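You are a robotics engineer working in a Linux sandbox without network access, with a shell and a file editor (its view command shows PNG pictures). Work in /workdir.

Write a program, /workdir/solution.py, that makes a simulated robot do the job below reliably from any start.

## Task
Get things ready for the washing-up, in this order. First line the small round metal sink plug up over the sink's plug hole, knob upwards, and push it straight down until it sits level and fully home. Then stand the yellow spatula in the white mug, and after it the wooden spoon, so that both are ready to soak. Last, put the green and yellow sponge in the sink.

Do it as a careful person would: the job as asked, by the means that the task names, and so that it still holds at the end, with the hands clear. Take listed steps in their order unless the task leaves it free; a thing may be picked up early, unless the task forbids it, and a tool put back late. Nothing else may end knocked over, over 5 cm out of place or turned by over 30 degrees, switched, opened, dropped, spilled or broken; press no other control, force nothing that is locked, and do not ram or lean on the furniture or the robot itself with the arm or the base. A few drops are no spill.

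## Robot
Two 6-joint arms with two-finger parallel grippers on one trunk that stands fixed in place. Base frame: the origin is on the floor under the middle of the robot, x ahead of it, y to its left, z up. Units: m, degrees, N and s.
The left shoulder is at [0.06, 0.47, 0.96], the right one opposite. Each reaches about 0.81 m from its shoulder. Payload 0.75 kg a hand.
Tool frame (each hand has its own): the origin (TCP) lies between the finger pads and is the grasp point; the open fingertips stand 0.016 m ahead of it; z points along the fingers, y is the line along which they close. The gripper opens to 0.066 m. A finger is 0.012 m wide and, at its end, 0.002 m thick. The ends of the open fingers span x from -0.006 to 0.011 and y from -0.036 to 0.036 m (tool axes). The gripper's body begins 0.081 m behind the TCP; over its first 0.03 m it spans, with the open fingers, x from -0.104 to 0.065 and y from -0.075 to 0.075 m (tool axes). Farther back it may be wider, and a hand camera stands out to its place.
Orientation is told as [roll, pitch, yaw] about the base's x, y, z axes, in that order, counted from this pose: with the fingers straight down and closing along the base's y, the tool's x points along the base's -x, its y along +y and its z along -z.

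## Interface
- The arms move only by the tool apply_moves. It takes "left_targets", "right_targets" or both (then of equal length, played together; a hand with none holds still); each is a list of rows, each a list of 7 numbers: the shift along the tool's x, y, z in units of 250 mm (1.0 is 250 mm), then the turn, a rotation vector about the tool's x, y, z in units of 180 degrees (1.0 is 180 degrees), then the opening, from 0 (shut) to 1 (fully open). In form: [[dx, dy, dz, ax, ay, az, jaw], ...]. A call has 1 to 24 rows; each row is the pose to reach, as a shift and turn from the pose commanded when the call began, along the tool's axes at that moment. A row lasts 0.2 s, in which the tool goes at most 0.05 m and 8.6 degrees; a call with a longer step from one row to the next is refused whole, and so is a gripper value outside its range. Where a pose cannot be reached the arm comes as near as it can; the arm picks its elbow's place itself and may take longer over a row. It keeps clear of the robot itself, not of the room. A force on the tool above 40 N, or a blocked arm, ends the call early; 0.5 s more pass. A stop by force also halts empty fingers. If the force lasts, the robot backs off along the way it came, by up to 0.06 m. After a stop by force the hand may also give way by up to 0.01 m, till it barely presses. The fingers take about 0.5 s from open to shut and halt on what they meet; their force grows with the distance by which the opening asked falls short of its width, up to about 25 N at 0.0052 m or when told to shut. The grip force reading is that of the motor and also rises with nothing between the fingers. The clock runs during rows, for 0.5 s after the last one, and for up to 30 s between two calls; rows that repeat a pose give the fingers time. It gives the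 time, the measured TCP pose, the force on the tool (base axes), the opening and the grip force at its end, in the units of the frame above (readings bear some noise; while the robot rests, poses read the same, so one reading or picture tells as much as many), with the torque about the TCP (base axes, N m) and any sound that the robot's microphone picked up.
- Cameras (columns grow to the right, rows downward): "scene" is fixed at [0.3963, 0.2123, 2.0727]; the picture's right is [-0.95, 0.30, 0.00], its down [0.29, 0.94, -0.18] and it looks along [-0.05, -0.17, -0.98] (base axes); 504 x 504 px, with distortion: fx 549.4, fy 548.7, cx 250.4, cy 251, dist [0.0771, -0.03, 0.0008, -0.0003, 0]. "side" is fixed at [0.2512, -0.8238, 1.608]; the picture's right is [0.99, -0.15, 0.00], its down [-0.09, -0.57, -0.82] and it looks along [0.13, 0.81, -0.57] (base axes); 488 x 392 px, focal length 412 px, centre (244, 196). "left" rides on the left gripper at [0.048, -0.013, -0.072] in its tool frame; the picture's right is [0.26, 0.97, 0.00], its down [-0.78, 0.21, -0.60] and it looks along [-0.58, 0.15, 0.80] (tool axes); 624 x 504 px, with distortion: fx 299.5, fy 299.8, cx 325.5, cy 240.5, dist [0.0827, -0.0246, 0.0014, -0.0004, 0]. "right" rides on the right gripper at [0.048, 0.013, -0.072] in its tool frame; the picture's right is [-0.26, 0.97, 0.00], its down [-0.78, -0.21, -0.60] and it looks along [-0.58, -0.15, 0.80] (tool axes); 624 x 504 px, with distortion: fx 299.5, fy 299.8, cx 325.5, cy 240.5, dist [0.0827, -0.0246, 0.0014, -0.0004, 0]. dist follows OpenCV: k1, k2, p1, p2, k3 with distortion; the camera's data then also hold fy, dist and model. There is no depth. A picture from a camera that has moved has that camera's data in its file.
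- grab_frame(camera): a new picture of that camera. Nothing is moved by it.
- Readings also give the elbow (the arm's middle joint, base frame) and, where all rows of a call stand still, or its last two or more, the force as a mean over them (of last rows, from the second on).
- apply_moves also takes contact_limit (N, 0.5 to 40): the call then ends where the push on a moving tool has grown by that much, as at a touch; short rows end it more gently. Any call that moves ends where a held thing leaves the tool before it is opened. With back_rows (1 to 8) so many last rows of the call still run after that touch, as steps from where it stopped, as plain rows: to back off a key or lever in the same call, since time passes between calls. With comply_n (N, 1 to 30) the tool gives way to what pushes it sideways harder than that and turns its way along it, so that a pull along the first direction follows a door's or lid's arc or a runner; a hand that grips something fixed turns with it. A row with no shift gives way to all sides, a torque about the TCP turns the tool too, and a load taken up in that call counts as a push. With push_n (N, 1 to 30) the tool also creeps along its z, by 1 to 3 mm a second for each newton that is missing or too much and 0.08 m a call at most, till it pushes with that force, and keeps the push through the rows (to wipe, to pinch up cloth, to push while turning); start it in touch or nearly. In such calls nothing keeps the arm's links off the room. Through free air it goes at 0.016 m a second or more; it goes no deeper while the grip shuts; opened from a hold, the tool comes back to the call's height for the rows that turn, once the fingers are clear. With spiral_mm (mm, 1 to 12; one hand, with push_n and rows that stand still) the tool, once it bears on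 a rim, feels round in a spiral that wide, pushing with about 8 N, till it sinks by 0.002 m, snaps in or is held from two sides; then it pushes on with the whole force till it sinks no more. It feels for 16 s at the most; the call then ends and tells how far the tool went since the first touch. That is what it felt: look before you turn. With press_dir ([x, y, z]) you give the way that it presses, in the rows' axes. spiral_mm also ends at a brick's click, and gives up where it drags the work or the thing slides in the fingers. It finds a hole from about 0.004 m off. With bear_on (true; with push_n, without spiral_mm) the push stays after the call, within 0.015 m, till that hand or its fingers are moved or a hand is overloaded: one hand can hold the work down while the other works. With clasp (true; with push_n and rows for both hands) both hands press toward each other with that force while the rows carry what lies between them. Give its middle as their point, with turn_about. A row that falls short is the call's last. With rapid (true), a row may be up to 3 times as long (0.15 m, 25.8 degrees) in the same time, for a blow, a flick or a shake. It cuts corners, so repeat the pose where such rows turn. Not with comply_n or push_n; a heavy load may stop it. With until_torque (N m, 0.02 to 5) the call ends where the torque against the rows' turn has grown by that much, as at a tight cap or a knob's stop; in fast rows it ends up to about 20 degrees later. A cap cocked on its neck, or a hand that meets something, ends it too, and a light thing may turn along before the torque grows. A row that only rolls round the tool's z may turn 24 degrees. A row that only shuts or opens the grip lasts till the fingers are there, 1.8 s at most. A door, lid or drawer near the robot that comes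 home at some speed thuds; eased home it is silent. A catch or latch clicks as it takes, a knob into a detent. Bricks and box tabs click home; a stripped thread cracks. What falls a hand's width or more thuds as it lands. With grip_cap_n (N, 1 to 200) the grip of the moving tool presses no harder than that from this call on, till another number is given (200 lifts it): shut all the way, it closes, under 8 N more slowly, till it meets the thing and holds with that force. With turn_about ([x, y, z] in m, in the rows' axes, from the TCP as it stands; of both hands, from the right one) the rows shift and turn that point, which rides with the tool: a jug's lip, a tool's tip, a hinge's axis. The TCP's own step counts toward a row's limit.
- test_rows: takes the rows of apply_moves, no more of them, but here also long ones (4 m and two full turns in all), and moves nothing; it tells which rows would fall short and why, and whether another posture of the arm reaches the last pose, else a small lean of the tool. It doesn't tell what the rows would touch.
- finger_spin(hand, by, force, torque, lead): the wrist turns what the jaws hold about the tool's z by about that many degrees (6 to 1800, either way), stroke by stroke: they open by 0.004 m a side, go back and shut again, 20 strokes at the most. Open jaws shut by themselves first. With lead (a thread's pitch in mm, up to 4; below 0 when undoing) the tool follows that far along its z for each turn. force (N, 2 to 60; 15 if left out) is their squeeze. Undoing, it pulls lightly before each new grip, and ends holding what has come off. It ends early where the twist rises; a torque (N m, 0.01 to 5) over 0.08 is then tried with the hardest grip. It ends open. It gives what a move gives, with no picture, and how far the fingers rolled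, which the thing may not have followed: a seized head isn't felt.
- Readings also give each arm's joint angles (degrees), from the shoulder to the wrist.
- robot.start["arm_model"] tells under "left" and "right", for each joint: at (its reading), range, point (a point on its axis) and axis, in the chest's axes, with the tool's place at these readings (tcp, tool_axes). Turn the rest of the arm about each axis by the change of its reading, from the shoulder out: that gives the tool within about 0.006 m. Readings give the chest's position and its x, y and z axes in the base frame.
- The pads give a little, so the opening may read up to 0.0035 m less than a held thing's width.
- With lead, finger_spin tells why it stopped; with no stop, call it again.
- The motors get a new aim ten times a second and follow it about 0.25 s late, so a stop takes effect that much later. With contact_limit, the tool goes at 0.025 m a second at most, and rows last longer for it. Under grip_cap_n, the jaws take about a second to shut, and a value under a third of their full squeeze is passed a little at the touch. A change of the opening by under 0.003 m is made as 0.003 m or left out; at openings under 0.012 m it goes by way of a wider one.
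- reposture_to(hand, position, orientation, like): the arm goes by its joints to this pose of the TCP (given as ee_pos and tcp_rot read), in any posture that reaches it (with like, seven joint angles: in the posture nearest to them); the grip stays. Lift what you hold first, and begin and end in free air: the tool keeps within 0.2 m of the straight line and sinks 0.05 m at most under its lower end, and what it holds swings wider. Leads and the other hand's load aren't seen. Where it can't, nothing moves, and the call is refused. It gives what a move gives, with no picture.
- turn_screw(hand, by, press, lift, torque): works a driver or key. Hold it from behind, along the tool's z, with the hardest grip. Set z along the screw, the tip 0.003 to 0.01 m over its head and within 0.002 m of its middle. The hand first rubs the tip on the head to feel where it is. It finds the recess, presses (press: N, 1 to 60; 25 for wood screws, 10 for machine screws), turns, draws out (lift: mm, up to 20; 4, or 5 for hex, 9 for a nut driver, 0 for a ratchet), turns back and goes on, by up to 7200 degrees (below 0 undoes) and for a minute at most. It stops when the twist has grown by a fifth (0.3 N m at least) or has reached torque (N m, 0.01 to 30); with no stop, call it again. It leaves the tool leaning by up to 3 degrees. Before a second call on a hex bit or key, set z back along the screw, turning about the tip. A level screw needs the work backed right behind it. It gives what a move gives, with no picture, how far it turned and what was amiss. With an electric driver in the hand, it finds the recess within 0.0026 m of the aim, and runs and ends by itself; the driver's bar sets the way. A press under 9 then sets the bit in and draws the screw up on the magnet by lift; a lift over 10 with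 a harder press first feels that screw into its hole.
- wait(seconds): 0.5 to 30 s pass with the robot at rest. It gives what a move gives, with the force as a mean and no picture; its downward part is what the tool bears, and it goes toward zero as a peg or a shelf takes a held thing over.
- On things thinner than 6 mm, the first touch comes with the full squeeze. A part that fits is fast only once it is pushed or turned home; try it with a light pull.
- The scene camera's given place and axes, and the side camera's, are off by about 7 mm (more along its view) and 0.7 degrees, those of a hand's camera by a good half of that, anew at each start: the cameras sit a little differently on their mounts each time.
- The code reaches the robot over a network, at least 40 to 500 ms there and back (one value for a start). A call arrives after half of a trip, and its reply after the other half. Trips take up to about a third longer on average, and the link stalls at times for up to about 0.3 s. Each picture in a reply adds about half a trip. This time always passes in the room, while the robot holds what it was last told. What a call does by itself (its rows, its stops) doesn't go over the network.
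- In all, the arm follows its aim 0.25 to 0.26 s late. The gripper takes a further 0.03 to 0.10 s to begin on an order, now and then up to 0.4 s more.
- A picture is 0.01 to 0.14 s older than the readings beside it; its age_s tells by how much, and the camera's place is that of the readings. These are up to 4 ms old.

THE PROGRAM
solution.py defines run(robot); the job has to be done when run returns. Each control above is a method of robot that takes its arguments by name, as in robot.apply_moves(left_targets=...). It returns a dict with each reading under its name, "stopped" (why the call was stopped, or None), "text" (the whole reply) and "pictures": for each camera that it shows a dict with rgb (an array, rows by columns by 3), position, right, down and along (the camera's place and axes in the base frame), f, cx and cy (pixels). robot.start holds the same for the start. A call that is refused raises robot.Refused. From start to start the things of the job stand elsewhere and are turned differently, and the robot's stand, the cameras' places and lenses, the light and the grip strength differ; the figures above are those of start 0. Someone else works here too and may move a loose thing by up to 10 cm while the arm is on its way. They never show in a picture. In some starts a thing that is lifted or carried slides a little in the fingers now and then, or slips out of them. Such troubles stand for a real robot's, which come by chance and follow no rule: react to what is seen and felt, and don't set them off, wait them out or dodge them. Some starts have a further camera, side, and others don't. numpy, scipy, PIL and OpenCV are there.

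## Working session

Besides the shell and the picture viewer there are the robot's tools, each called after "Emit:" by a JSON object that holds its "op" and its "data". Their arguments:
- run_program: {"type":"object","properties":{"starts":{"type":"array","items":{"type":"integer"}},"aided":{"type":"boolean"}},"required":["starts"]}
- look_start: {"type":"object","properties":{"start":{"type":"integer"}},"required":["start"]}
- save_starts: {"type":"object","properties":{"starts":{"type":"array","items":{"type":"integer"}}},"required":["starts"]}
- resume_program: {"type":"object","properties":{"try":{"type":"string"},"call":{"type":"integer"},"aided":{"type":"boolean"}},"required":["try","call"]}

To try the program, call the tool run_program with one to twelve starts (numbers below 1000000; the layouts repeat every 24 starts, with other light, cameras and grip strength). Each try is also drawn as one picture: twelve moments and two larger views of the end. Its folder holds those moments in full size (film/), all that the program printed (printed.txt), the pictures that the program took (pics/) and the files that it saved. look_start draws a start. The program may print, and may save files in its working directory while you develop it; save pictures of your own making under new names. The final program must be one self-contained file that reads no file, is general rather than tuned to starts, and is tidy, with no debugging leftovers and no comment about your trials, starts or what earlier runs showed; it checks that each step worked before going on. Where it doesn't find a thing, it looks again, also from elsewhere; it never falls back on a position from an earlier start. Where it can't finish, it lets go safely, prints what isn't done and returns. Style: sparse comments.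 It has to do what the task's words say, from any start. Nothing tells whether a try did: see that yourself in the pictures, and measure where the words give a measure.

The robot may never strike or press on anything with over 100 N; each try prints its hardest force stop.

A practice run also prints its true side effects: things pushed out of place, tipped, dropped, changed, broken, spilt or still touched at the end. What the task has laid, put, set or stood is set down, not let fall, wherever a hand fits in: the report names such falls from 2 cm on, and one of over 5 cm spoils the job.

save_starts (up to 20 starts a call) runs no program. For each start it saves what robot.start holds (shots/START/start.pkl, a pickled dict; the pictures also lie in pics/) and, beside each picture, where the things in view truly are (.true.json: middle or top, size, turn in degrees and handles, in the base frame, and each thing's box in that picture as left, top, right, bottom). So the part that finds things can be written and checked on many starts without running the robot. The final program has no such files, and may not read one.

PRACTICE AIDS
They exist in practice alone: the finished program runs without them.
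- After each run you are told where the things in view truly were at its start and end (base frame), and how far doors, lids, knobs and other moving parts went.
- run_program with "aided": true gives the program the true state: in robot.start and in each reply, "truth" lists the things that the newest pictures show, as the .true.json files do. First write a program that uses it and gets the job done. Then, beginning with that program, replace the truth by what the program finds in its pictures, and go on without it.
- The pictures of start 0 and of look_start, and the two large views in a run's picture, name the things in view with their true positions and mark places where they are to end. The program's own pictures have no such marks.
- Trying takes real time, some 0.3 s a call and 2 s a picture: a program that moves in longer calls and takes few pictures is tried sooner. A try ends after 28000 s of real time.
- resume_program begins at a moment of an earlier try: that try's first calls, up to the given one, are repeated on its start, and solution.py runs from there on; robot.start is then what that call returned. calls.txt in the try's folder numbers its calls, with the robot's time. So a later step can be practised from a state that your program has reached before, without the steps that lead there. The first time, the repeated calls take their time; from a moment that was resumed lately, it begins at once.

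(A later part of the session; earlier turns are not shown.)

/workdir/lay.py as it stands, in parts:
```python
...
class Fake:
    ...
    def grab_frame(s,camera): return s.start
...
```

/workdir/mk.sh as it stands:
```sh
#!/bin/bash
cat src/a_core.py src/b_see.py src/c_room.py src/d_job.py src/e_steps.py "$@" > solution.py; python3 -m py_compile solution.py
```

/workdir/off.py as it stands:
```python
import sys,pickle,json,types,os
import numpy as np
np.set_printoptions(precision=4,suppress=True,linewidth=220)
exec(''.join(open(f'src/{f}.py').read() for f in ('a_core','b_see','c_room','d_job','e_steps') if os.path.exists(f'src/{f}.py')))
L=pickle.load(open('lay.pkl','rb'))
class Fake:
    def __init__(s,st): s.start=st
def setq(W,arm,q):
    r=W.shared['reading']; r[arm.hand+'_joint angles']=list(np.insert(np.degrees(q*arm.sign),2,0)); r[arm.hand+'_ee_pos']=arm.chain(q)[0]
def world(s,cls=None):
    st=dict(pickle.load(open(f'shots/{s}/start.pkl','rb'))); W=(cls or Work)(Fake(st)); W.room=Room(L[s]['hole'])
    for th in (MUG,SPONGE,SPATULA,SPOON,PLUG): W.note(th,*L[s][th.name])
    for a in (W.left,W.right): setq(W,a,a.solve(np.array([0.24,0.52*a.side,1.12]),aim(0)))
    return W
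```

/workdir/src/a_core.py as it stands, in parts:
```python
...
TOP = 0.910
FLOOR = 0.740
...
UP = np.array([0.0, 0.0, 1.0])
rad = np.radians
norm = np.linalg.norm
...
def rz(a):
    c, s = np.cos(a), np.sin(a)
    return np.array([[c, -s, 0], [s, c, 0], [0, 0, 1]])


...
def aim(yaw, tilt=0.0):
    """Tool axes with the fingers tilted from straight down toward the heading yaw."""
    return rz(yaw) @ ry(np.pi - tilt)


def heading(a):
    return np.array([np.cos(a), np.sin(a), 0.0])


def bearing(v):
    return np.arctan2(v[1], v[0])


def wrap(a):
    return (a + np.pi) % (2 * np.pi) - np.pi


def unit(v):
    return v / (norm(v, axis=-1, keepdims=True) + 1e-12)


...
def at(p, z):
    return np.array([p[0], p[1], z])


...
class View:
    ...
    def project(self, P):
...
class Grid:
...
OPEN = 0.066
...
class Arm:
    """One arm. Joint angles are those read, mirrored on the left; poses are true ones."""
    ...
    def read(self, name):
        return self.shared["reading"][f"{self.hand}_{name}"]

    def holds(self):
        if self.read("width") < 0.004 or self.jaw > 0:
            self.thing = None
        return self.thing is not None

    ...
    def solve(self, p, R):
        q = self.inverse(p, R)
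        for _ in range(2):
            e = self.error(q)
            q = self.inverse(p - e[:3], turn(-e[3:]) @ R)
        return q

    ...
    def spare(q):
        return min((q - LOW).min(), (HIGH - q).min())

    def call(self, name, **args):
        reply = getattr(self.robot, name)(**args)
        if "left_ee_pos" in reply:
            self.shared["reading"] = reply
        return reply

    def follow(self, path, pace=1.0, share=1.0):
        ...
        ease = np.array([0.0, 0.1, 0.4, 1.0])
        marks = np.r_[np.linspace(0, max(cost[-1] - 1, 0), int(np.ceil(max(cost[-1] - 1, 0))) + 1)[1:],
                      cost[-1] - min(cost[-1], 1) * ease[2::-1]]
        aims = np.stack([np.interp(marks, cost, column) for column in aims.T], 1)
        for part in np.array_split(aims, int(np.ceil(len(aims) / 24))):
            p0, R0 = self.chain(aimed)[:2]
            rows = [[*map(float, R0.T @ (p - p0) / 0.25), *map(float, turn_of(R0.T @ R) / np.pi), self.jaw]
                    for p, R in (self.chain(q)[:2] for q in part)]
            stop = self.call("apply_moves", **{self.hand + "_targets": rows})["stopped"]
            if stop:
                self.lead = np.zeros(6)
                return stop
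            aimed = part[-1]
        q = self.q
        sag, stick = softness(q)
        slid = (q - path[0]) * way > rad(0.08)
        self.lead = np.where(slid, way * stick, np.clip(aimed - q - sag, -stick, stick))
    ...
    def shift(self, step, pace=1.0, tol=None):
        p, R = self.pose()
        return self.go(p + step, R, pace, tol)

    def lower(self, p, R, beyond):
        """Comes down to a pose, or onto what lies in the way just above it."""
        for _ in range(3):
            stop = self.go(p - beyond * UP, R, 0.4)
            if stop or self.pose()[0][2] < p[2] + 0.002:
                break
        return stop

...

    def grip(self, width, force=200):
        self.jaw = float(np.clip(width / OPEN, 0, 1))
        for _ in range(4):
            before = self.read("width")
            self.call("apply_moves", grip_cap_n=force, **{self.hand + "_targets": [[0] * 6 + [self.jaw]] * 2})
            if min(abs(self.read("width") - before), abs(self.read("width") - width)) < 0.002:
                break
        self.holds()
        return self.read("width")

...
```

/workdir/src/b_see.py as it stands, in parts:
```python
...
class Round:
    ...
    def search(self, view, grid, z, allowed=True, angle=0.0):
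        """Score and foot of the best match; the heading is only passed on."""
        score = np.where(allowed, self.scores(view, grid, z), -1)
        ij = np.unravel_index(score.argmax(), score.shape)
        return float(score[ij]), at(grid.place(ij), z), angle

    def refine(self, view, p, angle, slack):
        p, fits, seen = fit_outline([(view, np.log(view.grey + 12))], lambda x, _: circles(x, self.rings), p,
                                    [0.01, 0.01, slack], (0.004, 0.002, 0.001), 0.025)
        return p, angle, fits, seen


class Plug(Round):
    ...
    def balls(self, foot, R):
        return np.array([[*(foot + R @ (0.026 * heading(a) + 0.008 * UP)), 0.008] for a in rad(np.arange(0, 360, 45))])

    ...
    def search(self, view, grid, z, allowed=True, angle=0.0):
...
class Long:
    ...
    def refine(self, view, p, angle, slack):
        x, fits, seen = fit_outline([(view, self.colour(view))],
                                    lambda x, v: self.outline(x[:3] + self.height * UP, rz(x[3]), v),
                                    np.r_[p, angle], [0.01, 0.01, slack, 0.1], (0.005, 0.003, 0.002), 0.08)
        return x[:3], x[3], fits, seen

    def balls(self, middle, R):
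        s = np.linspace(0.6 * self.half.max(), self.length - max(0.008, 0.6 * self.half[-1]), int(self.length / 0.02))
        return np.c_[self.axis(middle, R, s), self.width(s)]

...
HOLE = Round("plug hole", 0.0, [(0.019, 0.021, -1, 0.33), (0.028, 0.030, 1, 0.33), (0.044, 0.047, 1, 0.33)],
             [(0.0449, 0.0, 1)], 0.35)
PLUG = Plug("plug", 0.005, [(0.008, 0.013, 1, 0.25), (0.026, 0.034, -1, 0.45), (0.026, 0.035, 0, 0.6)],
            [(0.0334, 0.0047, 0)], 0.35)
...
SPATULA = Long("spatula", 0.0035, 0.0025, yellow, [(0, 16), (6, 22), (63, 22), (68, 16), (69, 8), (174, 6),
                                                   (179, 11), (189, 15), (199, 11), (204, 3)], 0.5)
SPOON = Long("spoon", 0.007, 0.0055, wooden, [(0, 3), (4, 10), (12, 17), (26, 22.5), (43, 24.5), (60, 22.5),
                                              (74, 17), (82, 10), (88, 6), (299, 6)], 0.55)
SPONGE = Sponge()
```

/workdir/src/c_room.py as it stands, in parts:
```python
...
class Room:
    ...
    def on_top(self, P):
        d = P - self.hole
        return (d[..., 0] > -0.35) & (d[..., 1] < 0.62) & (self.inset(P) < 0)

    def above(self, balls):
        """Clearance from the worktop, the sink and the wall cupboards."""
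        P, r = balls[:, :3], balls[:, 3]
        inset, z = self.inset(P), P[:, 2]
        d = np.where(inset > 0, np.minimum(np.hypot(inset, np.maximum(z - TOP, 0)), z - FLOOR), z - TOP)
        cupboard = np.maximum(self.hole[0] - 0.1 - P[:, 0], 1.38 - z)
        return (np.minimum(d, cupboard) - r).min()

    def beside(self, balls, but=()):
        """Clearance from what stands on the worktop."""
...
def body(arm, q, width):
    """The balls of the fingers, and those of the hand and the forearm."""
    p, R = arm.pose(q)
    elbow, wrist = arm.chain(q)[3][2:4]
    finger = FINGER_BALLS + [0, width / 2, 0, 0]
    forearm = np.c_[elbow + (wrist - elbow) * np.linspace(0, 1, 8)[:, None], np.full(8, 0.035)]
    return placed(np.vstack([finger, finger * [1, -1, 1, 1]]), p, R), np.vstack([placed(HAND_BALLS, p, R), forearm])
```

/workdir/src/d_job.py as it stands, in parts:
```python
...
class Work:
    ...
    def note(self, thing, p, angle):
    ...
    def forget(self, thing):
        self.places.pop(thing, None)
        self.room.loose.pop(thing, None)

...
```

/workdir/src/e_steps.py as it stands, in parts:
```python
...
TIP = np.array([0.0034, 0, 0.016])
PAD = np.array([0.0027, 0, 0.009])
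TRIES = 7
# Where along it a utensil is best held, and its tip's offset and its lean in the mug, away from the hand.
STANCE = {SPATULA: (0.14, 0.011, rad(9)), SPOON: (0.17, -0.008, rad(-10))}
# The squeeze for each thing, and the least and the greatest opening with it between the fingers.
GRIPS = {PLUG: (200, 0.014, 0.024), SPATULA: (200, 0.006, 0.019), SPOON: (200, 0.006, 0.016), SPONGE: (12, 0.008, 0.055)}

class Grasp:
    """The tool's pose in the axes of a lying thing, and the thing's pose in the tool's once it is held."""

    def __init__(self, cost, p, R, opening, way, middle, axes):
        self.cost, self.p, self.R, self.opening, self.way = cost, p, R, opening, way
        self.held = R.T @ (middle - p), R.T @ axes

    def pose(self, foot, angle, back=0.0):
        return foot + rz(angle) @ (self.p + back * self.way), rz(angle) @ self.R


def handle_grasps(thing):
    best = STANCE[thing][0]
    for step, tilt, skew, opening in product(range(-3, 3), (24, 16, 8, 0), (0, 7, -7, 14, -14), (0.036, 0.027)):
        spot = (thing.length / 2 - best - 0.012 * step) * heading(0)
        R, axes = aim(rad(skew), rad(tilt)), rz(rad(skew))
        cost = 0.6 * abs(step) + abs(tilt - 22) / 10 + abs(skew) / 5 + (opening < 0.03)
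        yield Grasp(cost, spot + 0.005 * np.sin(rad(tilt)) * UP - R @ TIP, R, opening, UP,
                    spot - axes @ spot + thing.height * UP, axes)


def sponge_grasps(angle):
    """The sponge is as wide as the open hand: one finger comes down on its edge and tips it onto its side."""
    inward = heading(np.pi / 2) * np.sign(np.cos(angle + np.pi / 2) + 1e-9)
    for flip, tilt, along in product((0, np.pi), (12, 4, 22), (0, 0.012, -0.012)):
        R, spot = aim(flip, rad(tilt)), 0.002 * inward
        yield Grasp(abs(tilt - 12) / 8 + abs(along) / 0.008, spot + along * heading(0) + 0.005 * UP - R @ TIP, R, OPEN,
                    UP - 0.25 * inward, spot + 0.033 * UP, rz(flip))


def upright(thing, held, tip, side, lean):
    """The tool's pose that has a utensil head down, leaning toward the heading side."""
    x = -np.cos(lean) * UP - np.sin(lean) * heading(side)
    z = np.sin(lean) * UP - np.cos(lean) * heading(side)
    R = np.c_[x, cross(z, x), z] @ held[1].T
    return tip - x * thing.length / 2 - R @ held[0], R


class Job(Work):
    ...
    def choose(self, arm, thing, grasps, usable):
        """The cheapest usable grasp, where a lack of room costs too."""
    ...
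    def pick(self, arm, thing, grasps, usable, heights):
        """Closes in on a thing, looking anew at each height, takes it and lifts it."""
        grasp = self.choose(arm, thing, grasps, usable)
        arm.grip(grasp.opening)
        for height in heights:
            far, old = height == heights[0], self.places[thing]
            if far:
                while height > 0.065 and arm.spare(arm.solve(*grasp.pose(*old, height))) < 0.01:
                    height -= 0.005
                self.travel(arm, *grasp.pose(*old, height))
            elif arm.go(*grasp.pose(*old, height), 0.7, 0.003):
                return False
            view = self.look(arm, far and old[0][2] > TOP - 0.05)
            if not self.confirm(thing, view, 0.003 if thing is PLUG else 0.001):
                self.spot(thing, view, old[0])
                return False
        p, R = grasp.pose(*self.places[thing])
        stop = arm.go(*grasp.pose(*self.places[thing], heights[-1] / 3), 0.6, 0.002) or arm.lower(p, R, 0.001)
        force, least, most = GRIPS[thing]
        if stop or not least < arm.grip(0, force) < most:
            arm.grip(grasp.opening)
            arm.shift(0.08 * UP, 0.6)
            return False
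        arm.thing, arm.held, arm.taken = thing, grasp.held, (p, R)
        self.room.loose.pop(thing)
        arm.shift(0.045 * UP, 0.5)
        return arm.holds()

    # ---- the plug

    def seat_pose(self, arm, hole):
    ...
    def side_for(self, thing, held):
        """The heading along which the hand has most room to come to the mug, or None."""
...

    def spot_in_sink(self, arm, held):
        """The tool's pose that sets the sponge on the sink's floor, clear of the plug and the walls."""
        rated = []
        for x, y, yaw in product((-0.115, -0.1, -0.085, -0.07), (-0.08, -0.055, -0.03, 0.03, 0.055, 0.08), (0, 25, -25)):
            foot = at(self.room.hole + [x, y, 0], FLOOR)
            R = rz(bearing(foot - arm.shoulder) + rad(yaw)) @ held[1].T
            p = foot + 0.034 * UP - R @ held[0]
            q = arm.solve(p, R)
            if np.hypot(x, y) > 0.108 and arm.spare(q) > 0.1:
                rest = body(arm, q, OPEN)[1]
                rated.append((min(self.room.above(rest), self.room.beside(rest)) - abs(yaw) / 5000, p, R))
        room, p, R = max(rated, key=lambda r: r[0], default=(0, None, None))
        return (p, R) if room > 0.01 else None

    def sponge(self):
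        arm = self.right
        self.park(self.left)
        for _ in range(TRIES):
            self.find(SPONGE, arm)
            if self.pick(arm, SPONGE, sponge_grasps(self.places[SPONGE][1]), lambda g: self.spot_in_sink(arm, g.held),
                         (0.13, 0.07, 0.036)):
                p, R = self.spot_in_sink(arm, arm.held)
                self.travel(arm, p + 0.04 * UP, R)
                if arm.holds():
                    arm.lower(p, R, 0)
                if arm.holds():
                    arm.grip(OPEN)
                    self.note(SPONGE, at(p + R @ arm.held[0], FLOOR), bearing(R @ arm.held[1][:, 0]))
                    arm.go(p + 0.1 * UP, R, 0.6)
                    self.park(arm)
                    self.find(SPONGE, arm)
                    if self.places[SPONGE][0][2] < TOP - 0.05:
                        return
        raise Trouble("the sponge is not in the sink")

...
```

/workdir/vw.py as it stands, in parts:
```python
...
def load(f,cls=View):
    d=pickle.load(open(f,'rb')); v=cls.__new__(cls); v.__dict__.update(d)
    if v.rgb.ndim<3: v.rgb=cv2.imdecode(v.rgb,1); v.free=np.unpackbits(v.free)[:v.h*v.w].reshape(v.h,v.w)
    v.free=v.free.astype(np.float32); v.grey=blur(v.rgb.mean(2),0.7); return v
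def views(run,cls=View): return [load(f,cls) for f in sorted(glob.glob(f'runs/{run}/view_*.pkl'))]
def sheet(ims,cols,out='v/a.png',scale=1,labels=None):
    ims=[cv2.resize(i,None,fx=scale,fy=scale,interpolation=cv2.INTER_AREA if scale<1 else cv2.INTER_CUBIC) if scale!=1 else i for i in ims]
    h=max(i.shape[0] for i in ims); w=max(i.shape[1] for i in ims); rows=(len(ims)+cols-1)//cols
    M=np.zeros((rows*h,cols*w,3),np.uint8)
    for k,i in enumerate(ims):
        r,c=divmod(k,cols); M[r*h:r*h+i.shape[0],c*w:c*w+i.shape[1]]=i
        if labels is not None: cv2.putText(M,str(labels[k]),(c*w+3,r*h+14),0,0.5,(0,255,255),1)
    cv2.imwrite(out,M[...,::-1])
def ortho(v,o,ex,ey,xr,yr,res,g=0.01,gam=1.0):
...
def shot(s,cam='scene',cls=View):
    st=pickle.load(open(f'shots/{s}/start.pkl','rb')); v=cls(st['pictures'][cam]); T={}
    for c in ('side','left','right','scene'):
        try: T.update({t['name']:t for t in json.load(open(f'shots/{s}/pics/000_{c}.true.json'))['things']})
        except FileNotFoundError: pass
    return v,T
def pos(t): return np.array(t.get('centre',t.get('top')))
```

```bash
cd /workdir; cat > x1.py <<'E'
from vw import *
from PIL import Image
S=sorted(glob.glob('runs/026_start19/pics/*_side.png')); R=sorted(glob.glob('runs/026_start19/pics/*_right.png')); print(len(S),len(R))
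j=json.load(open(S[-1][:-4]+'.json')); j['rgb']=np.zeros((10,10,3),np.uint8); v=View(j); u,w=v.project([0.385,-0.307,0.97]).astype(int)
pick=[-7,-6,-4,-1]
a=[cv2.resize(np.array(Image.open(S[k]).convert('RGB'))[max(0,w-50):w+50,u-50:u+50],(374,374),interpolation=cv2.INTER_CUBIC) for k in pick]
b=[cv2.resize(np.array(Image.open(R[k]).convert('RGB')),None,fx=0.6,fy=0.6) for k in pick]
sheet(a+b,4)
E
python3 x1.py
```

```text
7 7
```

View /workdir/v/a.png

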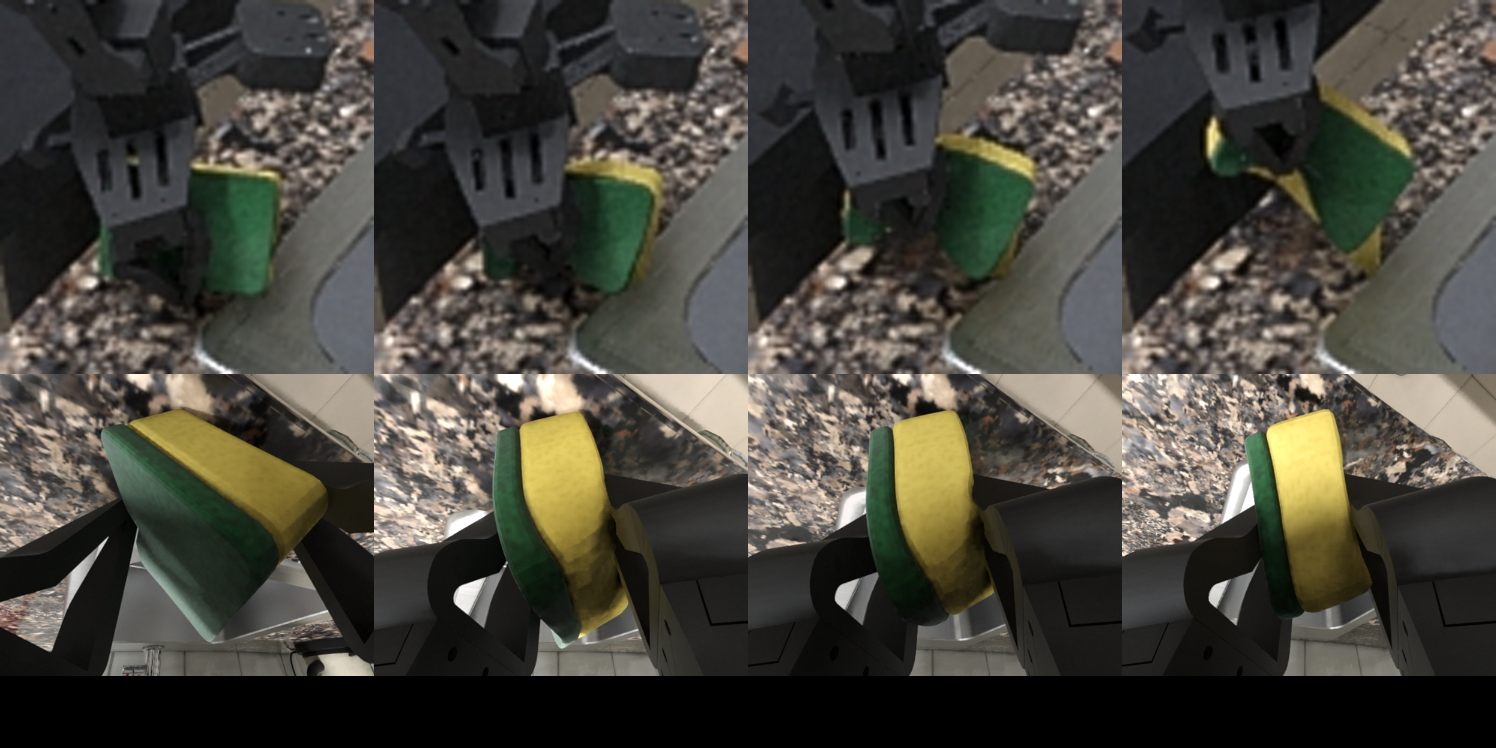

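```bash
cd /workdir; sed -n 168,178p runs/025_start19/calls.txt | tr '\n' ';'; python3 - <<'E'
from off import *
import json
for s in range(24):
    T={}
    for c in ('side','left','right','scene'):
        try: T.update({t['name']:t for t in json.load(open(f'shots/{s}/pics/000_{c}.true.json'))['things']})
        except FileNotFoundError: pass
    t=T['sponge']; h=L[s]['hole']; print(s,np.round(np.array(t['centre'])-[h[0],h[1],0],3),round(np.degrees(L[s]['sponge'][1])%180),end=' | ')
print(t)
E
cat > src/exp12.py <<'E'

def run(robot):
    sh={'reading':robot.start}
    R=Arm.__new__(Arm); R.robot,R.hand,R.shared=robot,'right',sh
    R.side=-1;R.sign=np.ones(6);R.shoulder=np.array([0.06,-0.47,0.96]);R.lead=np.zeros(6);R.jaw=1.0;R.fixes=[];R.thing=None
    def tr():
        robot.grab_frame(camera='side'); r=robot.grab_frame(camera='right'); t=[t for t in r['truth'] if t['name']=='sponge']
        if not t: r=robot.grab_frame(camera='scene'); t=[t for t in r['truth'] if t['name']=='sponge']
        return t[0]
    def yaw(t):
        c=np.array(t['corners']); d=[c[1]-c[0],c[2]-c[1]]; d=max(d,key=lambda v:norm(v[:2])); return bearing(d)%np.pi
    def go(p,E,pace=0.5,tol=None):
        for _ in range(3):
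            if not R.go(p,E,pace,tol): break
    f=lambda t:(np.round(np.array(t['centre'])*1000).astype(int).tolist(),round(t['top_z']*1000))
    for d,force,tilt in ((0.027,12,20),(0.027,200,20),(0.022,12,20),(0.030,12,20)):
        t=tr(); a=yaw(t); c=at(t['centre'],TOP)
        opts=[(rz(a)@[-sx*0.0455,-sy*0.0305,0],bearing(rz(a)@[sx,sy,0])) for sx in (1,-1) for sy in (1,-1)]
        k,b=min(opts,key=lambda o:abs(wrap(o[1]-rad(30))))
        E=aim(b,rad(tilt)); p=c+k+d*heading(b)+0.006*UP-E@[-0.0015,0,0.016]
        go(p+0.06*UP,E); go(p+0.04*UP,E,0.4,0.001); R.lower(p,E,0.0); A=tr()
        w=R.grip(0,force); B=tr()
        go(p+0.06*UP,E); C=tr(); F=R.read('contact_force')[2]; w2=R.read('width')
        go(p,E,0.4); R.grip(OPEN); go(p+0.06*UP,E); D=tr()
        print(d,force,round(np.degrees(b)),'start',f(t),'down',f(A),'shut',f(B),w,'up',f(C),w2,F,'end',f(D))
E
./mk.sh src/exp12.py
```

```text
168 263.6 s apply_moves;169 267.6 s apply_moves;170 268.6 s wait;171 268.7 s grab_frame;172 271.0 s apply_moves;173 272.1 s wait;174 272.1 s grab_frame;175 274.0 s apply_moves;176 275.1 s wait;177 275.1 s grab_frame;178 276.6 s apply_moves;0 [-0.305 -0.134  0.927] 21 | 1 [-0.307 -0.153  0.926] 58 | 2 [-0.299 -0.058  0.926] 79 | 3 [-0.31  -0.17   0.926] 100 | 4 [-0.287 -0.086  0.927] 93 | 5 [-0.308 -0.032  0.926] 10 | 6 [-0.3    0.001  0.926] 107 | 7 [-0.302 -0.112  0.926] 84 | 8 [-0.306 -0.083  0.926] 121 | 9 [-0.305 -0.122  0.926] 89 | 10 [-0.302 -0.06   0.927] 58 | 11 [-0.298 -0.016  0.926] 109 | 12 [-0.289 -0.07   0.926] 90 | 13 [-0.287 -0.068  0.927] 77 | 14 [-0.313 -0.035  0.926] 90 | 15 [-0.306  0.006  0.926] 176 | 16 [-0.297 -0.117  0.926] 106 | 17 [-0.308 -0.079  0.926] 76 | 18 [-0.309 -0.068  0.926] 113 | 19 [-0.294 -0.147  0.93 ] 44 | 20 [-0.3   -0.081  0.926] 115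 | 21 [-0.3   -0.099  0.926] 111 | 22 [-0.305 -0.048  0.927] 140 | 23 [-0.293 -0.185  0.926] 87 | {'name': 'sponge', 'centre': [0.33, -0.396, 0.926], 'corners': [[0.361, -0.352, 0.913], [0.302, -0.35, 0.913], [0.298, -0.44, 0.927], [0.358, -0.442, 0.913]], 'top_z': 0.942, 'box': [204, 387, 239, 435]}
```

Emit:
{"op": "resume_program", "data": {"try": "025_start19", "call": 172, "aided": true}}

```text
start 19: the program ran to its end; ended at 352 s after 85 calls; force stops 0; side effects: none; picture: runs/027_start19/film.png
truly, at the start (base frame, m): plug middle [0.391, -0.117, 0.925], turned -180.0 degrees; kitchen sink plug hole top [0.673, -0.16, 0.74], turned -90.0 degrees; spatula middle [0.45, 0.318, 0.913], turned -90.0 degrees; mug middle [0.546, 0.303, 0.957], turned -173.0 degrees; wooden spoon middle [0.383, 0.145, 0.918], turned -93.0 degrees; sponge middle [0.379, -0.307, 0.93]; sink bowl inside top [0.643, -0.16, 0.74], turned -90.0 degrees; milk pan middle [0.464, -0.782, 1.007], turned 160.0 degrees
truly, at the end (base frame, m): plug middle [0.674, -0.159, 0.753], turned 169.0 degrees; kitchen sink plug hole top [0.673, -0.16, 0.74], turned -90.0 degrees; spatula middle [0.599, 0.303, 1.013], turned -4.0 degrees; mug middle [0.546, 0.303, 0.957], turned -173.0 degrees; wooden spoon middle [0.516, 0.3, 1.061], turned 6.0 degrees; sponge middle [0.377, -0.306, 0.928]; sink bowl inside top [0.643, -0.16, 0.74], turned -90.0 degrees
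truly, parts that move: kettle switch turns from 0 (shut) to 14 (open) degrees: 0 at the start, 0 to 0 on the way, 0 at the end; top kitchen unit drawer slides from 0 (shut) to 475 (open) mm: 0 at the start, 0 to 0 on the way, 0 at the end; tap spout turns from 0 (shut) to 60 (open) degrees: 0 at the start, 0 to 0 on the way, 0 at the end; tap lever turns from 0 (shut) to 40 (open) degrees: 0 at the start, 0 to 0 on the way, 0 at the end; second kitchen unit drawer slides from 0 (shut) to 475 (open) mm: 0 at the start, 0 to 0 on the way, 0 at the end; kitchen unit sink cupboard door turns from 0 (shut) to 94 (open) degrees: 0 at the start, 0 to 0 on the way, 0 at the end; kettle lid turns from 0 (shut) to 82 (open) degrees: -0 at the start, -0 to -0 on the way, -0 at the end; third kitchen unit drawer slides from 0 (shut) to 475 (open) mm: 0 at the start, 0 to 0 on the way, 0 at the end
0.027 12 -1 start ([379, -307, 930], 947) down ([378, -305, 928], 951) shut ([379, -309, 927], 946) 0.018 up ([385, -310, 955], 1000) 0.0115 -12.7 end ([380, -307, 929], 946)
0.027 200 -2 start ([380, -307, 929], 946) down ([379, -306, 928], 950) shut ([384, -314, 927], 944) 0.0079 up ([384, -308, 955], 997) 0.007 -11.4 end ([380, -307, 929], 946)
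0.022 12 -2 start ([380, -307, 929], 946) down ([379, -307, 928], 945) shut ([383, -312, 929], 946) 0.0113 up ([384, -307, 958], 1007) 0.0041 -8.0 end ([376, -305, 928], 945)
0.03 12 -5 start ([376, -305, 928], 945) down ([375, -303, 928], 952) shut ([380, -311, 928], 948) 0.0306 up ([383, -307, 951], 992) 0.0182 -10.2 end ([377, -306, 928], 945)
```

```bash
cd /workdir; cat > x1.py <<'E'
from vw import *
from PIL import Image
import sys
run=sys.argv[1]; pick=eval(sys.argv[2]); c=eval(sys.argv[3])
S=sorted(glob.glob(f'runs/{run}/pics/*_side.png')); R=sorted(glob.glob(f'runs/{run}/pics/*_right.png')); print(len(S),len(R))
j=json.load(open(S[-1][:-4]+'.json')); j['rgb']=np.zeros((10,10,3),np.uint8); v=View(j); u,w=v.project(c).astype(int)
a=[cv2.resize(np.array(Image.open(S[k]).convert('RGB'))[max(0,w-50):w+50,u-50:u+50],(300,300),interpolation=cv2.INTER_CUBIC) for k in pick]
b=[cv2.resize(np.array(Image.open(R[k]).convert('RGB'))[:,60:564],(300,300)) for k in pick]
sheet(a+b,len(pick))
E
python3 x1.py 027_start19 "[1,2,3,8,18]" "[0.385,-0.307,0.96]"
```

```text
20 20
```

View /workdir/v/a.png

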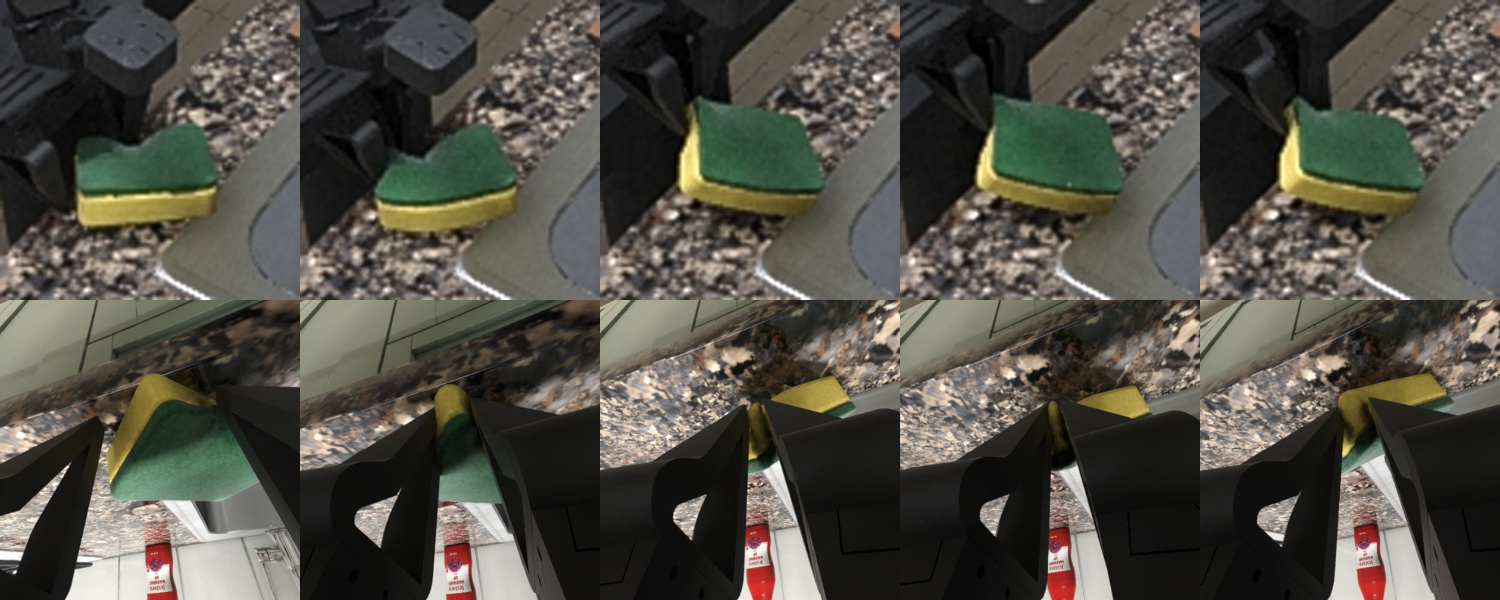

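```bash
cd /workdir; python3 - <<'E'
s=open('src/exp12.py').read()
s=s[:s.index('    for d,force')]+'''    for d,force,tilt in ((0.027,200,20),):
        t=tr(); a=yaw(t); c=at(t['centre'],TOP)
        opts=[(rz(a)@[-sx*0.0455,-sy*0.0305,0],bearing(rz(a)@[sx,sy,0])) for sx in (1,-1) for sy in (1,-1)]
        k,b=min(opts,key=lambda o:abs(wrap(o[1]-rad(30))))
        E=aim(b,rad(tilt)); p=c+k+d*heading(b)+0.006*UP-E@[-0.0015,0,0.016]+[0,0.004,0]
        go(p+0.06*UP,E); go(p+0.04*UP,E,0.4,0.001); R.lower(p,E,0.0); A=tr()
        w=R.grip(0,force); B=tr(); print(f(t),f(A),f(B),w)
        for dx,dz in ((0.01,0.003),(0.02,0.003),(0.03,0.003),(0.04,0.003),(0.05,0.003),(0.06,0.003),(0.03,0.05),(0.03,0.1),(0.03,0.13)):
            go(p+[-dx,0,dz],E); C=tr(); print(dx,dz,f(C),R.read('ee_pos'),R.read('contact_force'),R.read('width'),np.round(np.array(C['corners'])[:,0].max(),3))
'''
open('src/exp12.py','w').write(s)
E
./mk.sh src/exp12.py
```

```text
(no output)
```

Emit:
{"op": "resume_program", "data": {"try": "025_start19", "call": 172, "aided": true}}

```text
start 19: the program ran to its end; ended at 295 s after 38 calls; force stops 0; side effects: sponge is still touched; picture: runs/028_start19/film.png
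truly, at the start (base frame, m): plug middle [0.391, -0.117, 0.925], turned -180.0 degrees; kitchen sink plug hole top [0.673, -0.16, 0.74], turned -90.0 degrees; spatula middle [0.45, 0.318, 0.913], turned -90.0 degrees; mug middle [0.546, 0.303, 0.957], turned -173.0 degrees; wooden spoon middle [0.383, 0.145, 0.918], turned -93.0 degrees; sponge middle [0.379, -0.307, 0.93]; sink bowl inside top [0.643, -0.16, 0.74], turned -90.0 degrees; milk pan middle [0.464, -0.782, 1.007], turned 160.0 degrees
truly, at the end (base frame, m): plug middle [0.674, -0.159, 0.753], turned 169.0 degrees; kitchen sink plug hole top [0.673, -0.16, 0.74], turned -90.0 degrees; spatula middle [0.599, 0.303, 1.013], turned -4.0 degrees; mug middle [0.546, 0.303, 0.957], turned -173.0 degrees; wooden spoon middle [0.516, 0.3, 1.061], turned 6.0 degrees; sponge middle [0.353, -0.305, 1.053]; sink bowl inside top [0.643, -0.16, 0.74], turned -90.0 degrees
([379, -307, 930], 947) ([378, -307, 928], 944) ([383, -313, 928], 946) 0.0063
0.01 0.003 ([374, -308, 928], 949) [0.335, -0.3087, 0.9322] [13.0, 5.8, -3.1] 0.0059 0.429
0.02 0.003 ([368, -311, 929], 951) [0.3261, -0.3129, 0.9355] [15.0, 7.9, -2.8] 0.0059 0.426
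0.03 0.003 ([359, -311, 928], 950) [0.3159, -0.3122, 0.934] [15.0, 7.6, -2.5] 0.0059 0.419
0.04 0.003 ([353, -312, 928], 949) [0.3065, -0.3129, 0.9337] [17.3, 8.9, -2.9] 0.0059 0.419
0.05 0.003 ([332, -310, 928], 948) [0.2924, -0.3135, 0.9326] [10.4, 7.6, -2.2] 0.0059 0.385
0.06 0.003 ([324, -309, 928], 949) [0.2839, -0.312, 0.9333] [9.6, 8.2, -1.0] 0.0058 0.376
0.03 0.05 ([354, -308, 971], 995) [0.3149, -0.3129, 0.9784] [-9.5, -5.5, -6.4] 0.0058 0.407
0.03 0.1 ([353, -306, 1025], 1048) [0.3141, -0.3131, 1.0324] [1.2, -0.9, -10.6] 0.0058 0.405
0.03 0.13 ([353, -305, 1053], 1076) [0.3149, -0.3127, 1.0603] [1.6, -0.8, -9.2] 0.0058 0.406
```

```bash
cd /workdir; cat > x3.py <<'E'
from off import *
import sys
from multiprocessing import Pool
def hg(thing,tilts,flips,steps):
    best = STANCE[thing][0]
    for step, tilt, skew, opening, flip in product(steps, tilts, (0, 7, -7, 14, -14), (0.036, 0.027),flips):
        if best+0.012*step>thing.length-0.035: continue
        spot = (thing.length / 2 - best - 0.012 * step) * heading(0)
        R, axes = aim(rad(skew), rad(tilt))@rz(flip), rz(rad(skew))
        cost = 0.6 * abs(step) + abs(tilt - 22) / 10 + abs(skew) / 5 + (opening < 0.03)+flip
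        yield Grasp(cost, spot + 0.005 * abs(np.sin(rad(tilt))) * UP - R @ TIP, R, opening, UP, spot - axes @ spot + thing.height * UP, axes)
def one(k):
    rng=np.random.default_rng(k); s=k%24; W=world(s,Job); W.forget(PLUG); A=W.left
    th=(SPATULA,SPOON)[(k//24)%2]
    if th is SPOON: W.forget(SPATULA)
    p0,a0=W.places[th]; mode=(k//48)%2
    for _ in range(200):
        p=p0+rng.uniform(0.03,0.1)*heading(rng.uniform(0,7)); a=a0 if mode==0 else rng.uniform(-np.pi,np.pi)
        B=th.balls(p+0.007*UP,rz(a))
        if W.room.beside(B,(th,))>0.008 and W.room.on_top(B[:,:3]).mean()>0.85: break
    else: return None
    W.note(th,p,a); res=[]
    for tilts,flips,steps in (((24,16,8,0),(0,),range(-3,3)),((24,16,8,0,-8,-16,-24),(0,),range(-3,7)),((32,24,16,8,0,-8,-16,-24,-32),(0,np.pi),range(-3,7))):
        try: g=W.choose(A,th,hg(th,tilts,flips,steps),lambda g:W.side_for(th,g.held) is not None); res.append(1); break
        except Trouble: res.append(0)
    anyg=1
    if not res[-1]:
        try: W.choose(A,th,hg(th,(40,32,24,16,8,0,-8,-16,-24,-32,-40),(0,np.pi),range(-4,7)),bool)
        except Trouble: anyg=0
    return s,th.name,mode,np.round(p[:2],2).tolist(),round(np.degrees(a)),res,anyg
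R=[r for r in Pool(8).map(one,range(288)) if r]
for mode in (0,1):
    r=[x for x in R if x[2]==mode]; print(mode,len(r),[sum(len(x[5])==n and x[5][-1] for x in r) for n in (1,2,3)])
for r in R:
    if len(r[5])>1: print(r)
E
nproc; time OMP_NUM_THREADS=1 python3 x3.py; cat > x4.py <<'E'
from vw import *
v,T=shot(19); h=pos(T['kitchen sink plug hole'])
V=views('025_start19')[0]
exec(open('src/b_see.py').read())
p=HOLE.refine(V,HOLE.search(V,Grid((0.35,-0.6),(0.9,0.25),0.002),FLOOR)[1],0,0.0002)[0]
sheet([ortho(V,at(p,0.912),[1,0,0],[0,1,0],(-0.38,0.1),(-0.3,0.3),0.0008,0.02)],1)
E
python3 x4.py
```

```text
2
0 144 [139, 3, 0]
1 144 [134, 3, 4]
(14, 'spatula', 0, [0.53, 0.26], -134, [0, 1], 1)
(13, 'spoon', 0, [0.43, 0.07], 79, [0, 1], 1)
(23, 'spoon', 0, [0.45, 0.01], 176, [0, 0, 0], 1)
(21, 'spatula', 1, [0.41, 0.16], 74, [0, 0, 1], 1)
(6, 'spoon', 1, [0.39, 0.01], 133, [0, 0, 1], 1)
(13, 'spoon', 1, [0.5, 0.14], 106, [0, 1], 1)
(17, 'spoon', 1, [0.32, 0.05], 83, [0, 1], 1)
(23, 'spoon', 0, [0.46, 0.11], 176, [0, 1], 1)
(18, 'spatula', 1, [0.41, 0.34], 107, [0, 0, 1], 1)
(12, 'spoon', 1, [0.41, 0.13], -155, [0, 1], 1)
(13, 'spoon', 1, [0.5, 0.14], 131, [0, 0, 0], 1)
(23, 'spoon', 1, [0.48, 0.01], -144, [0, 0, 0], 0)
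(14, 'spatula', 0, [0.54, 0.26], -134, [0, 0, 0], 1)
(3, 'spatula', 1, [0.38, 0.25], 85, [0, 0, 1], 1)
(23, 'spoon', 1, [0.43, -0.01], -178, [0, 0, 0], 1)
real	0m33.701s
user	1m4.431s
sys	0m0.261s
```

View /workdir/v/a.png

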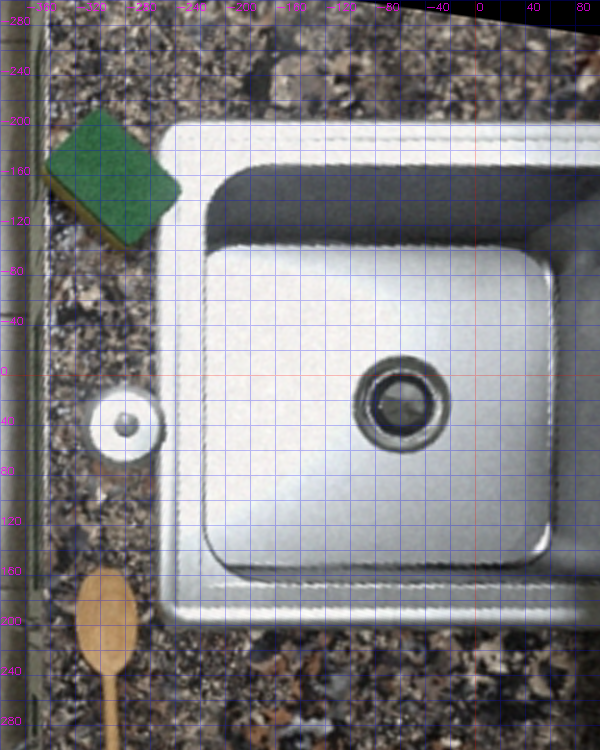

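```bash
cd /workdir; cat > sub.py <<'E'
def sub(f,a,b):
    f='src/'+f+'.py'; s=open(f).read(); assert s.count(a)==1,(f,a,s.count(a)); open(f,'w').write(s.replace(a,b))
def cut(f,a,z,b):
    f='src/'+f+'.py'; s=open(f).read(); assert s.count(a)==1,(f,a,s.count(a)); i=s.index(a); j=s.index(z,i+1); open(f,'w').write(s[:i]+b+s[j:])
E
python3 - <<'E'
from sub import *
sub('a_core','self.read("width") < 0.004 or','self.read("width") < 0.002 or')
sub('a_core','def grip(self, width, force=200):','def grip(self, width):')
sub('a_core','self.call("apply_moves", grip_cap_n=force, **{','self.call("apply_moves", **{')
cut('e_steps','# The squeeze for each','\n\n\nclass Grasp','''# The least and the greatest opening with each thing between the fingers.
WIDTHS = {PLUG: (0.014, 0.024), SPATULA: (0.006, 0.019), SPOON: (0.006, 0.016), SPONGE: (0.003, 0.03)}''')
cut('e_steps','def handle_grasps','def upright','''def handle_grasps(thing):
    for step, tilt, skew, opening, flip in product(range(-3, 7), range(24, -33, -8), (0, 7, -7, 14, -14),
                                                   (0.036, 0.027), (0, np.pi)):
        along = STANCE[thing][0] + 0.012 * step
        if along < thing.length - 0.035:
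            spot = (thing.length / 2 - along) * heading(0)
            R, axes = aim(rad(skew), rad(tilt)) @ rz(flip), rz(rad(skew))
            gap = 0.005 * abs(np.sin(rad(tilt))) + 0.002 * (thing is SPOON)
            cost = 0.6 * abs(step) + abs(tilt - 22) / 10 + abs(skew) / 5 + (opening < 0.03) + 2 * flip + 2 * (tilt < 0)
            yield Grasp(cost, spot + gap * UP - R @ TIP, R, opening, UP, spot - axes @ spot + thing.height * UP, axes)


def corner_grasps(angle):
    """The sponge is as wide as the open hand, so it is pinched at a corner, rather a near one."""
    for corner, tilt in product(CORNERS, (20, 12, 28, 4)):
        inward = unit(-np.sign(corner))
        R, spot = aim(bearing(inward), rad(tilt)), corner + 0.022 * inward
        yield Grasp(abs(tilt - 20) / 8 + (rz(angle) @ corner)[0] / 0.01, spot + 0.008 * UP - R @ TIP, R, OPEN, UP,
                    0.016 * UP, np.eye(3))


''')
sub('e_steps','TRIES = 7\n','''CORNERS = np.array(list(product((0.0455, -0.0455), (0.0305, -0.0305), (0,))))
TRIES = 7
''')
sub('e_steps','''        force, least, most = GRIPS[thing]
        if stop or not least < arm.grip(0, force) < most:''','''        least, most = WIDTHS[thing]
        if stop or not least < arm.grip(0) < most:''')
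sub('e_steps','''        self.room.loose.pop(thing)
        arm.shift(0.045 * UP, 0.5)
        return arm.holds()
''','''        self.room.loose.pop(thing)
        if thing is SPONGE:
            self.draw_off_rim(arm)
        arm.shift(0.045 * UP, 0.5)
        return arm.holds()
''')
cut('e_steps','    def spot_in_sink','    def sponge(self)','''    def draw_off_rim(self, arm):
        """Foam can catch under the sink's rim, and comes free only sideways."""
        foot, angle = self.places[SPONGE]
        corners = foot + CORNERS @ rz(angle).T
        inside = np.c_[corners[:, 0] - self.room.hole[0] + 0.252, 0.2 - np.abs(corners[:, 1] - self.room.hole[1])]
        front, side = inside[inside.min(1).argmax()]
        if min(front, side) > 0 and foot[2] > TOP - 0.05:
            away = -heading(0) if front < side else np.sign(foot[1] - self.room.hole[1]) * heading(np.pi / 2)
            step = (0.04 + min(front, side, 0.02)) * away
            arm.shift(step + 0.004 * UP, 0.4)
            arm.shift(0.02 * UP - 0.7 * step, 0.5)

    def spot_in_sink(self, arm, held):
        """The tool's pose that sets the sponge on the sink's floor, clear of the plug and the walls."""
        rated = []
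        for x, y, yaw in product((-0.115, -0.1, -0.085, -0.07), (-0.08, -0.055, -0.03, 0.03, 0.055, 0.08),
                                 (0, 25, -25, 50, -50, 75, -75)):
            foot = at(self.room.hole + [x, y, 0], FLOOR)
            R = rz(bearing(foot - arm.shoulder) + rad(yaw) - bearing(held[1][2])) @ held[1].T
            p = foot + 0.016 * UP - R @ held[0]
            q = arm.solve(p, R)
            if np.hypot(x, y) > 0.108 and arm.spare(q) > 0.1:
                rest = body(arm, q, OPEN)[1]
                rated.append((min(self.room.above(rest), self.room.beside(rest), 0.04) - abs(yaw) / 5000, p, R))
        room, p, R = max(rated, key=lambda r: r[0], default=(0, None, None))
        return (p, R) if room > 0.005 else None

''')
sub('e_steps','sponge_grasps(self.places[SPONGE][1])','corner_grasps(self.places[SPONGE][1])')
E
cat > x5.py <<'E'
from off import *
import time
for s in range(24):
    W=world(s,Job); A=W.right; out=f'{s:2d} '
    for th in (PLUG,): W.forget(th)
    g=W.choose(A,SPONGE,corner_grasps(W.places[SPONGE][1]),lambda g:W.spot_in_sink(A,g.held))
    p,R=g.pose(*W.places[SPONGE]); p2,R2=W.spot_in_sink(A,g.held); q=A.solve(p2,R2)
    print(s,'cost %.1f tilt %.0f head %.0f'%(g.cost,np.degrees(np.arccos(-R[2,2])),np.degrees(bearing(R[:,2]))),np.degrees(A.solve(p,R)).round(),'->',np.round(p2+R2@g.held[0]-W.room.hole,3),round(np.degrees(bearing(R2[:,2]))),np.degrees(q).round(),'room %.3f'%W.room.above(body(A,q,OPEN)[1]))
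W=world(0,Job); t=time.time(); g=W.choose(W.left,SPOON,handle_grasps(SPOON),lambda g:W.side_for(SPOON,g.held) is not None); print(time.time()-t)
E
python3 x5.py
```

```text
0 cost -5.4 tilt 20 head -24 [ 44. -19. 137. -22.  56.  80.] -> [-0.085  0.08   0.016] 85 [ 26.  52.  67.  22.  53. -71.] room 0.037
1 cost -5.0 tilt 20 head 13 [ 31. -15. 134.  -9.  43.  23.] -> [-0.085  0.08   0.016] 61 [ 31.  60.  51.  13.  52. -37.] room 0.025
2 cost -3.9 tilt 20 head 34 [ 36. -18. 136.  -1.  42.   3.] -> [-0.085  0.08   0.016] 85 [ 26.  52.  67.  22.  52. -71.] room 0.037
3 cost -3.8 tilt 20 head -35 [ 52. -24. 141. -22.  64.  97.] -> [-0.1    0.055  0.016] 112 [  26.   44.   83.   25.   54. -101.] room 0.040
4 cost -3.3 tilt 20 head -42 [ 50.  -0. 118. -22.  65. 102.] -> [-0.1    0.08   0.016] 111 [ 26.  54.  63.  22.  63. -95.] room 0.038
5 cost -5.0 tilt 20 head -35 [ 47.  -2. 120. -23.  61.  93.] -> [-0.085  0.08   0.016] 79 [ 20.  55.  60.  21.  56. -69.] room 0.037
6 cost -4.3 tilt 20 head -28 [ 56.  -1. 119. -23.  62.  95.] -> [-0.085  0.08   0.016] 106 [ 21.  51.  69.  23.  60. -97.] room 0.037
7 cost -3.5 tilt 20 head 39 [ 29. -34. 148.   5.  47. -12.] -> [-0.085  0.08   0.016] 88 [ 29.  45.  81.  24.  46. -76.] room 0.037
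8 cost -5.0 tilt 20 head -14 [ 45. -18. 137. -21.  53.  70.] -> [-0.085  0.08   0.016] 106 [ 21.  51.  69.  23.  60. -97.] room 0.037
9 cost -3.2 tilt 20 head 44 [ 14. -14. 133.  14.  45. -38.] -> [-0.115  0.03   0.016] 105 [ 20.  60.  51.  21.  69. -93.] room 0.037
10 cost -5.0 tilt 20 head 13 [ 38. -10. 129. -12.  44.  32.] -> [-0.115  0.03   0.016] 105 [ 20.  60.  52.  21.  69. -93.] room 0.037
11 cost -4.4 tilt 20 head -26 [ 54.  -4. 122. -23.  61.  92.] -> [-0.085  0.08   0.016] 106 [ 21.  51.  69.  23.  61. -97.] room 0.037
12 cost -3.1 tilt 20 head 45 [ 28. -17. 135.   9.  43. -23.] -> [-0.085  0.08   0.016] 85 [ 26.  52.  67.  22.  52. -71.] room 0.037
13 cost -4.0 tilt 20 head 32 [ 28.  -9. 127.   2.  41.  -6.] -> [-0.115  0.03   0.016] 105 [ 20.  60.  51.  21.  69. -93.] room 0.037
14 cost -3.1 tilt 20 head 45 [ 27. -22. 140.   9.  44. -23.] -> [-0.085  0.08   0.016] 81 [ 21.  47.  77.  23.  48. -74.] room 0.037
15 cost -4.8 tilt 20 head 41 [ 59. -16. 134.  -9.  43.  25.] -> [-0.1    0.055  0.016] 112 [  26.   44.   83.   25.   54. -101.] room 0.040
16 cost -4.2 tilt 20 head -29 [ 59.   4. 112. -22.  65.  98.] -> [-0.115  0.03   0.016] 116 [ 31.  59.  53.  22.  68. -93.] room 0.027
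17 cost -4.1 tilt 20 head 31 [ 29. -38. 150.   1.  48.  -2.] -> [-0.085  0.08   0.016] 84 [ 23.  41.  91.  26.  42. -79.] room 0.037
18 cost -4.6 tilt 20 head -22 [ 56.  -6. 125. -23.  59.  89.] -> [-0.1    0.08   0.016] 111 [ 26.  54.  63.  22.  63. -95.] room 0.038
19 cost -5.4 tilt 20 head -1 [ 36. -11. 129. -17.  46.  47.] -> [-0.085  0.08   0.016] 61 [ 31.  60.  51.  13.  53. -37.] room 0.025
20 cost -4.7 tilt 20 head -20 [ 66.  -5. 123. -23.  62.  97.] -> [-0.1    0.055  0.016] 116 [ 31.  50.  72.  23.  59. -98.] room 0.042
21 cost -4.5 tilt 20 head -24 [ 53. -23. 140. -23.  60.  87.] -> [-0.085  0.08   0.016] 109 [  23.   44.   84.   25.   54. -101.] room 0.037
22 cost -5.5 tilt 20 head 5 [ 64. -16. 135. -21.  53.  70.] -> [-0.1    0.055  0.016] 112 [  26.   44.   83.   25.   54. -101.] room 0.040
23 cost -3.2 tilt 20 head 42 [ -1. -24. 141.  18.  50. -53.] -> [-0.085  0.08   0.016] 85 [ 26.  52.  67.  22.  52. -71.] room 0.037
1.0270366668701172
```

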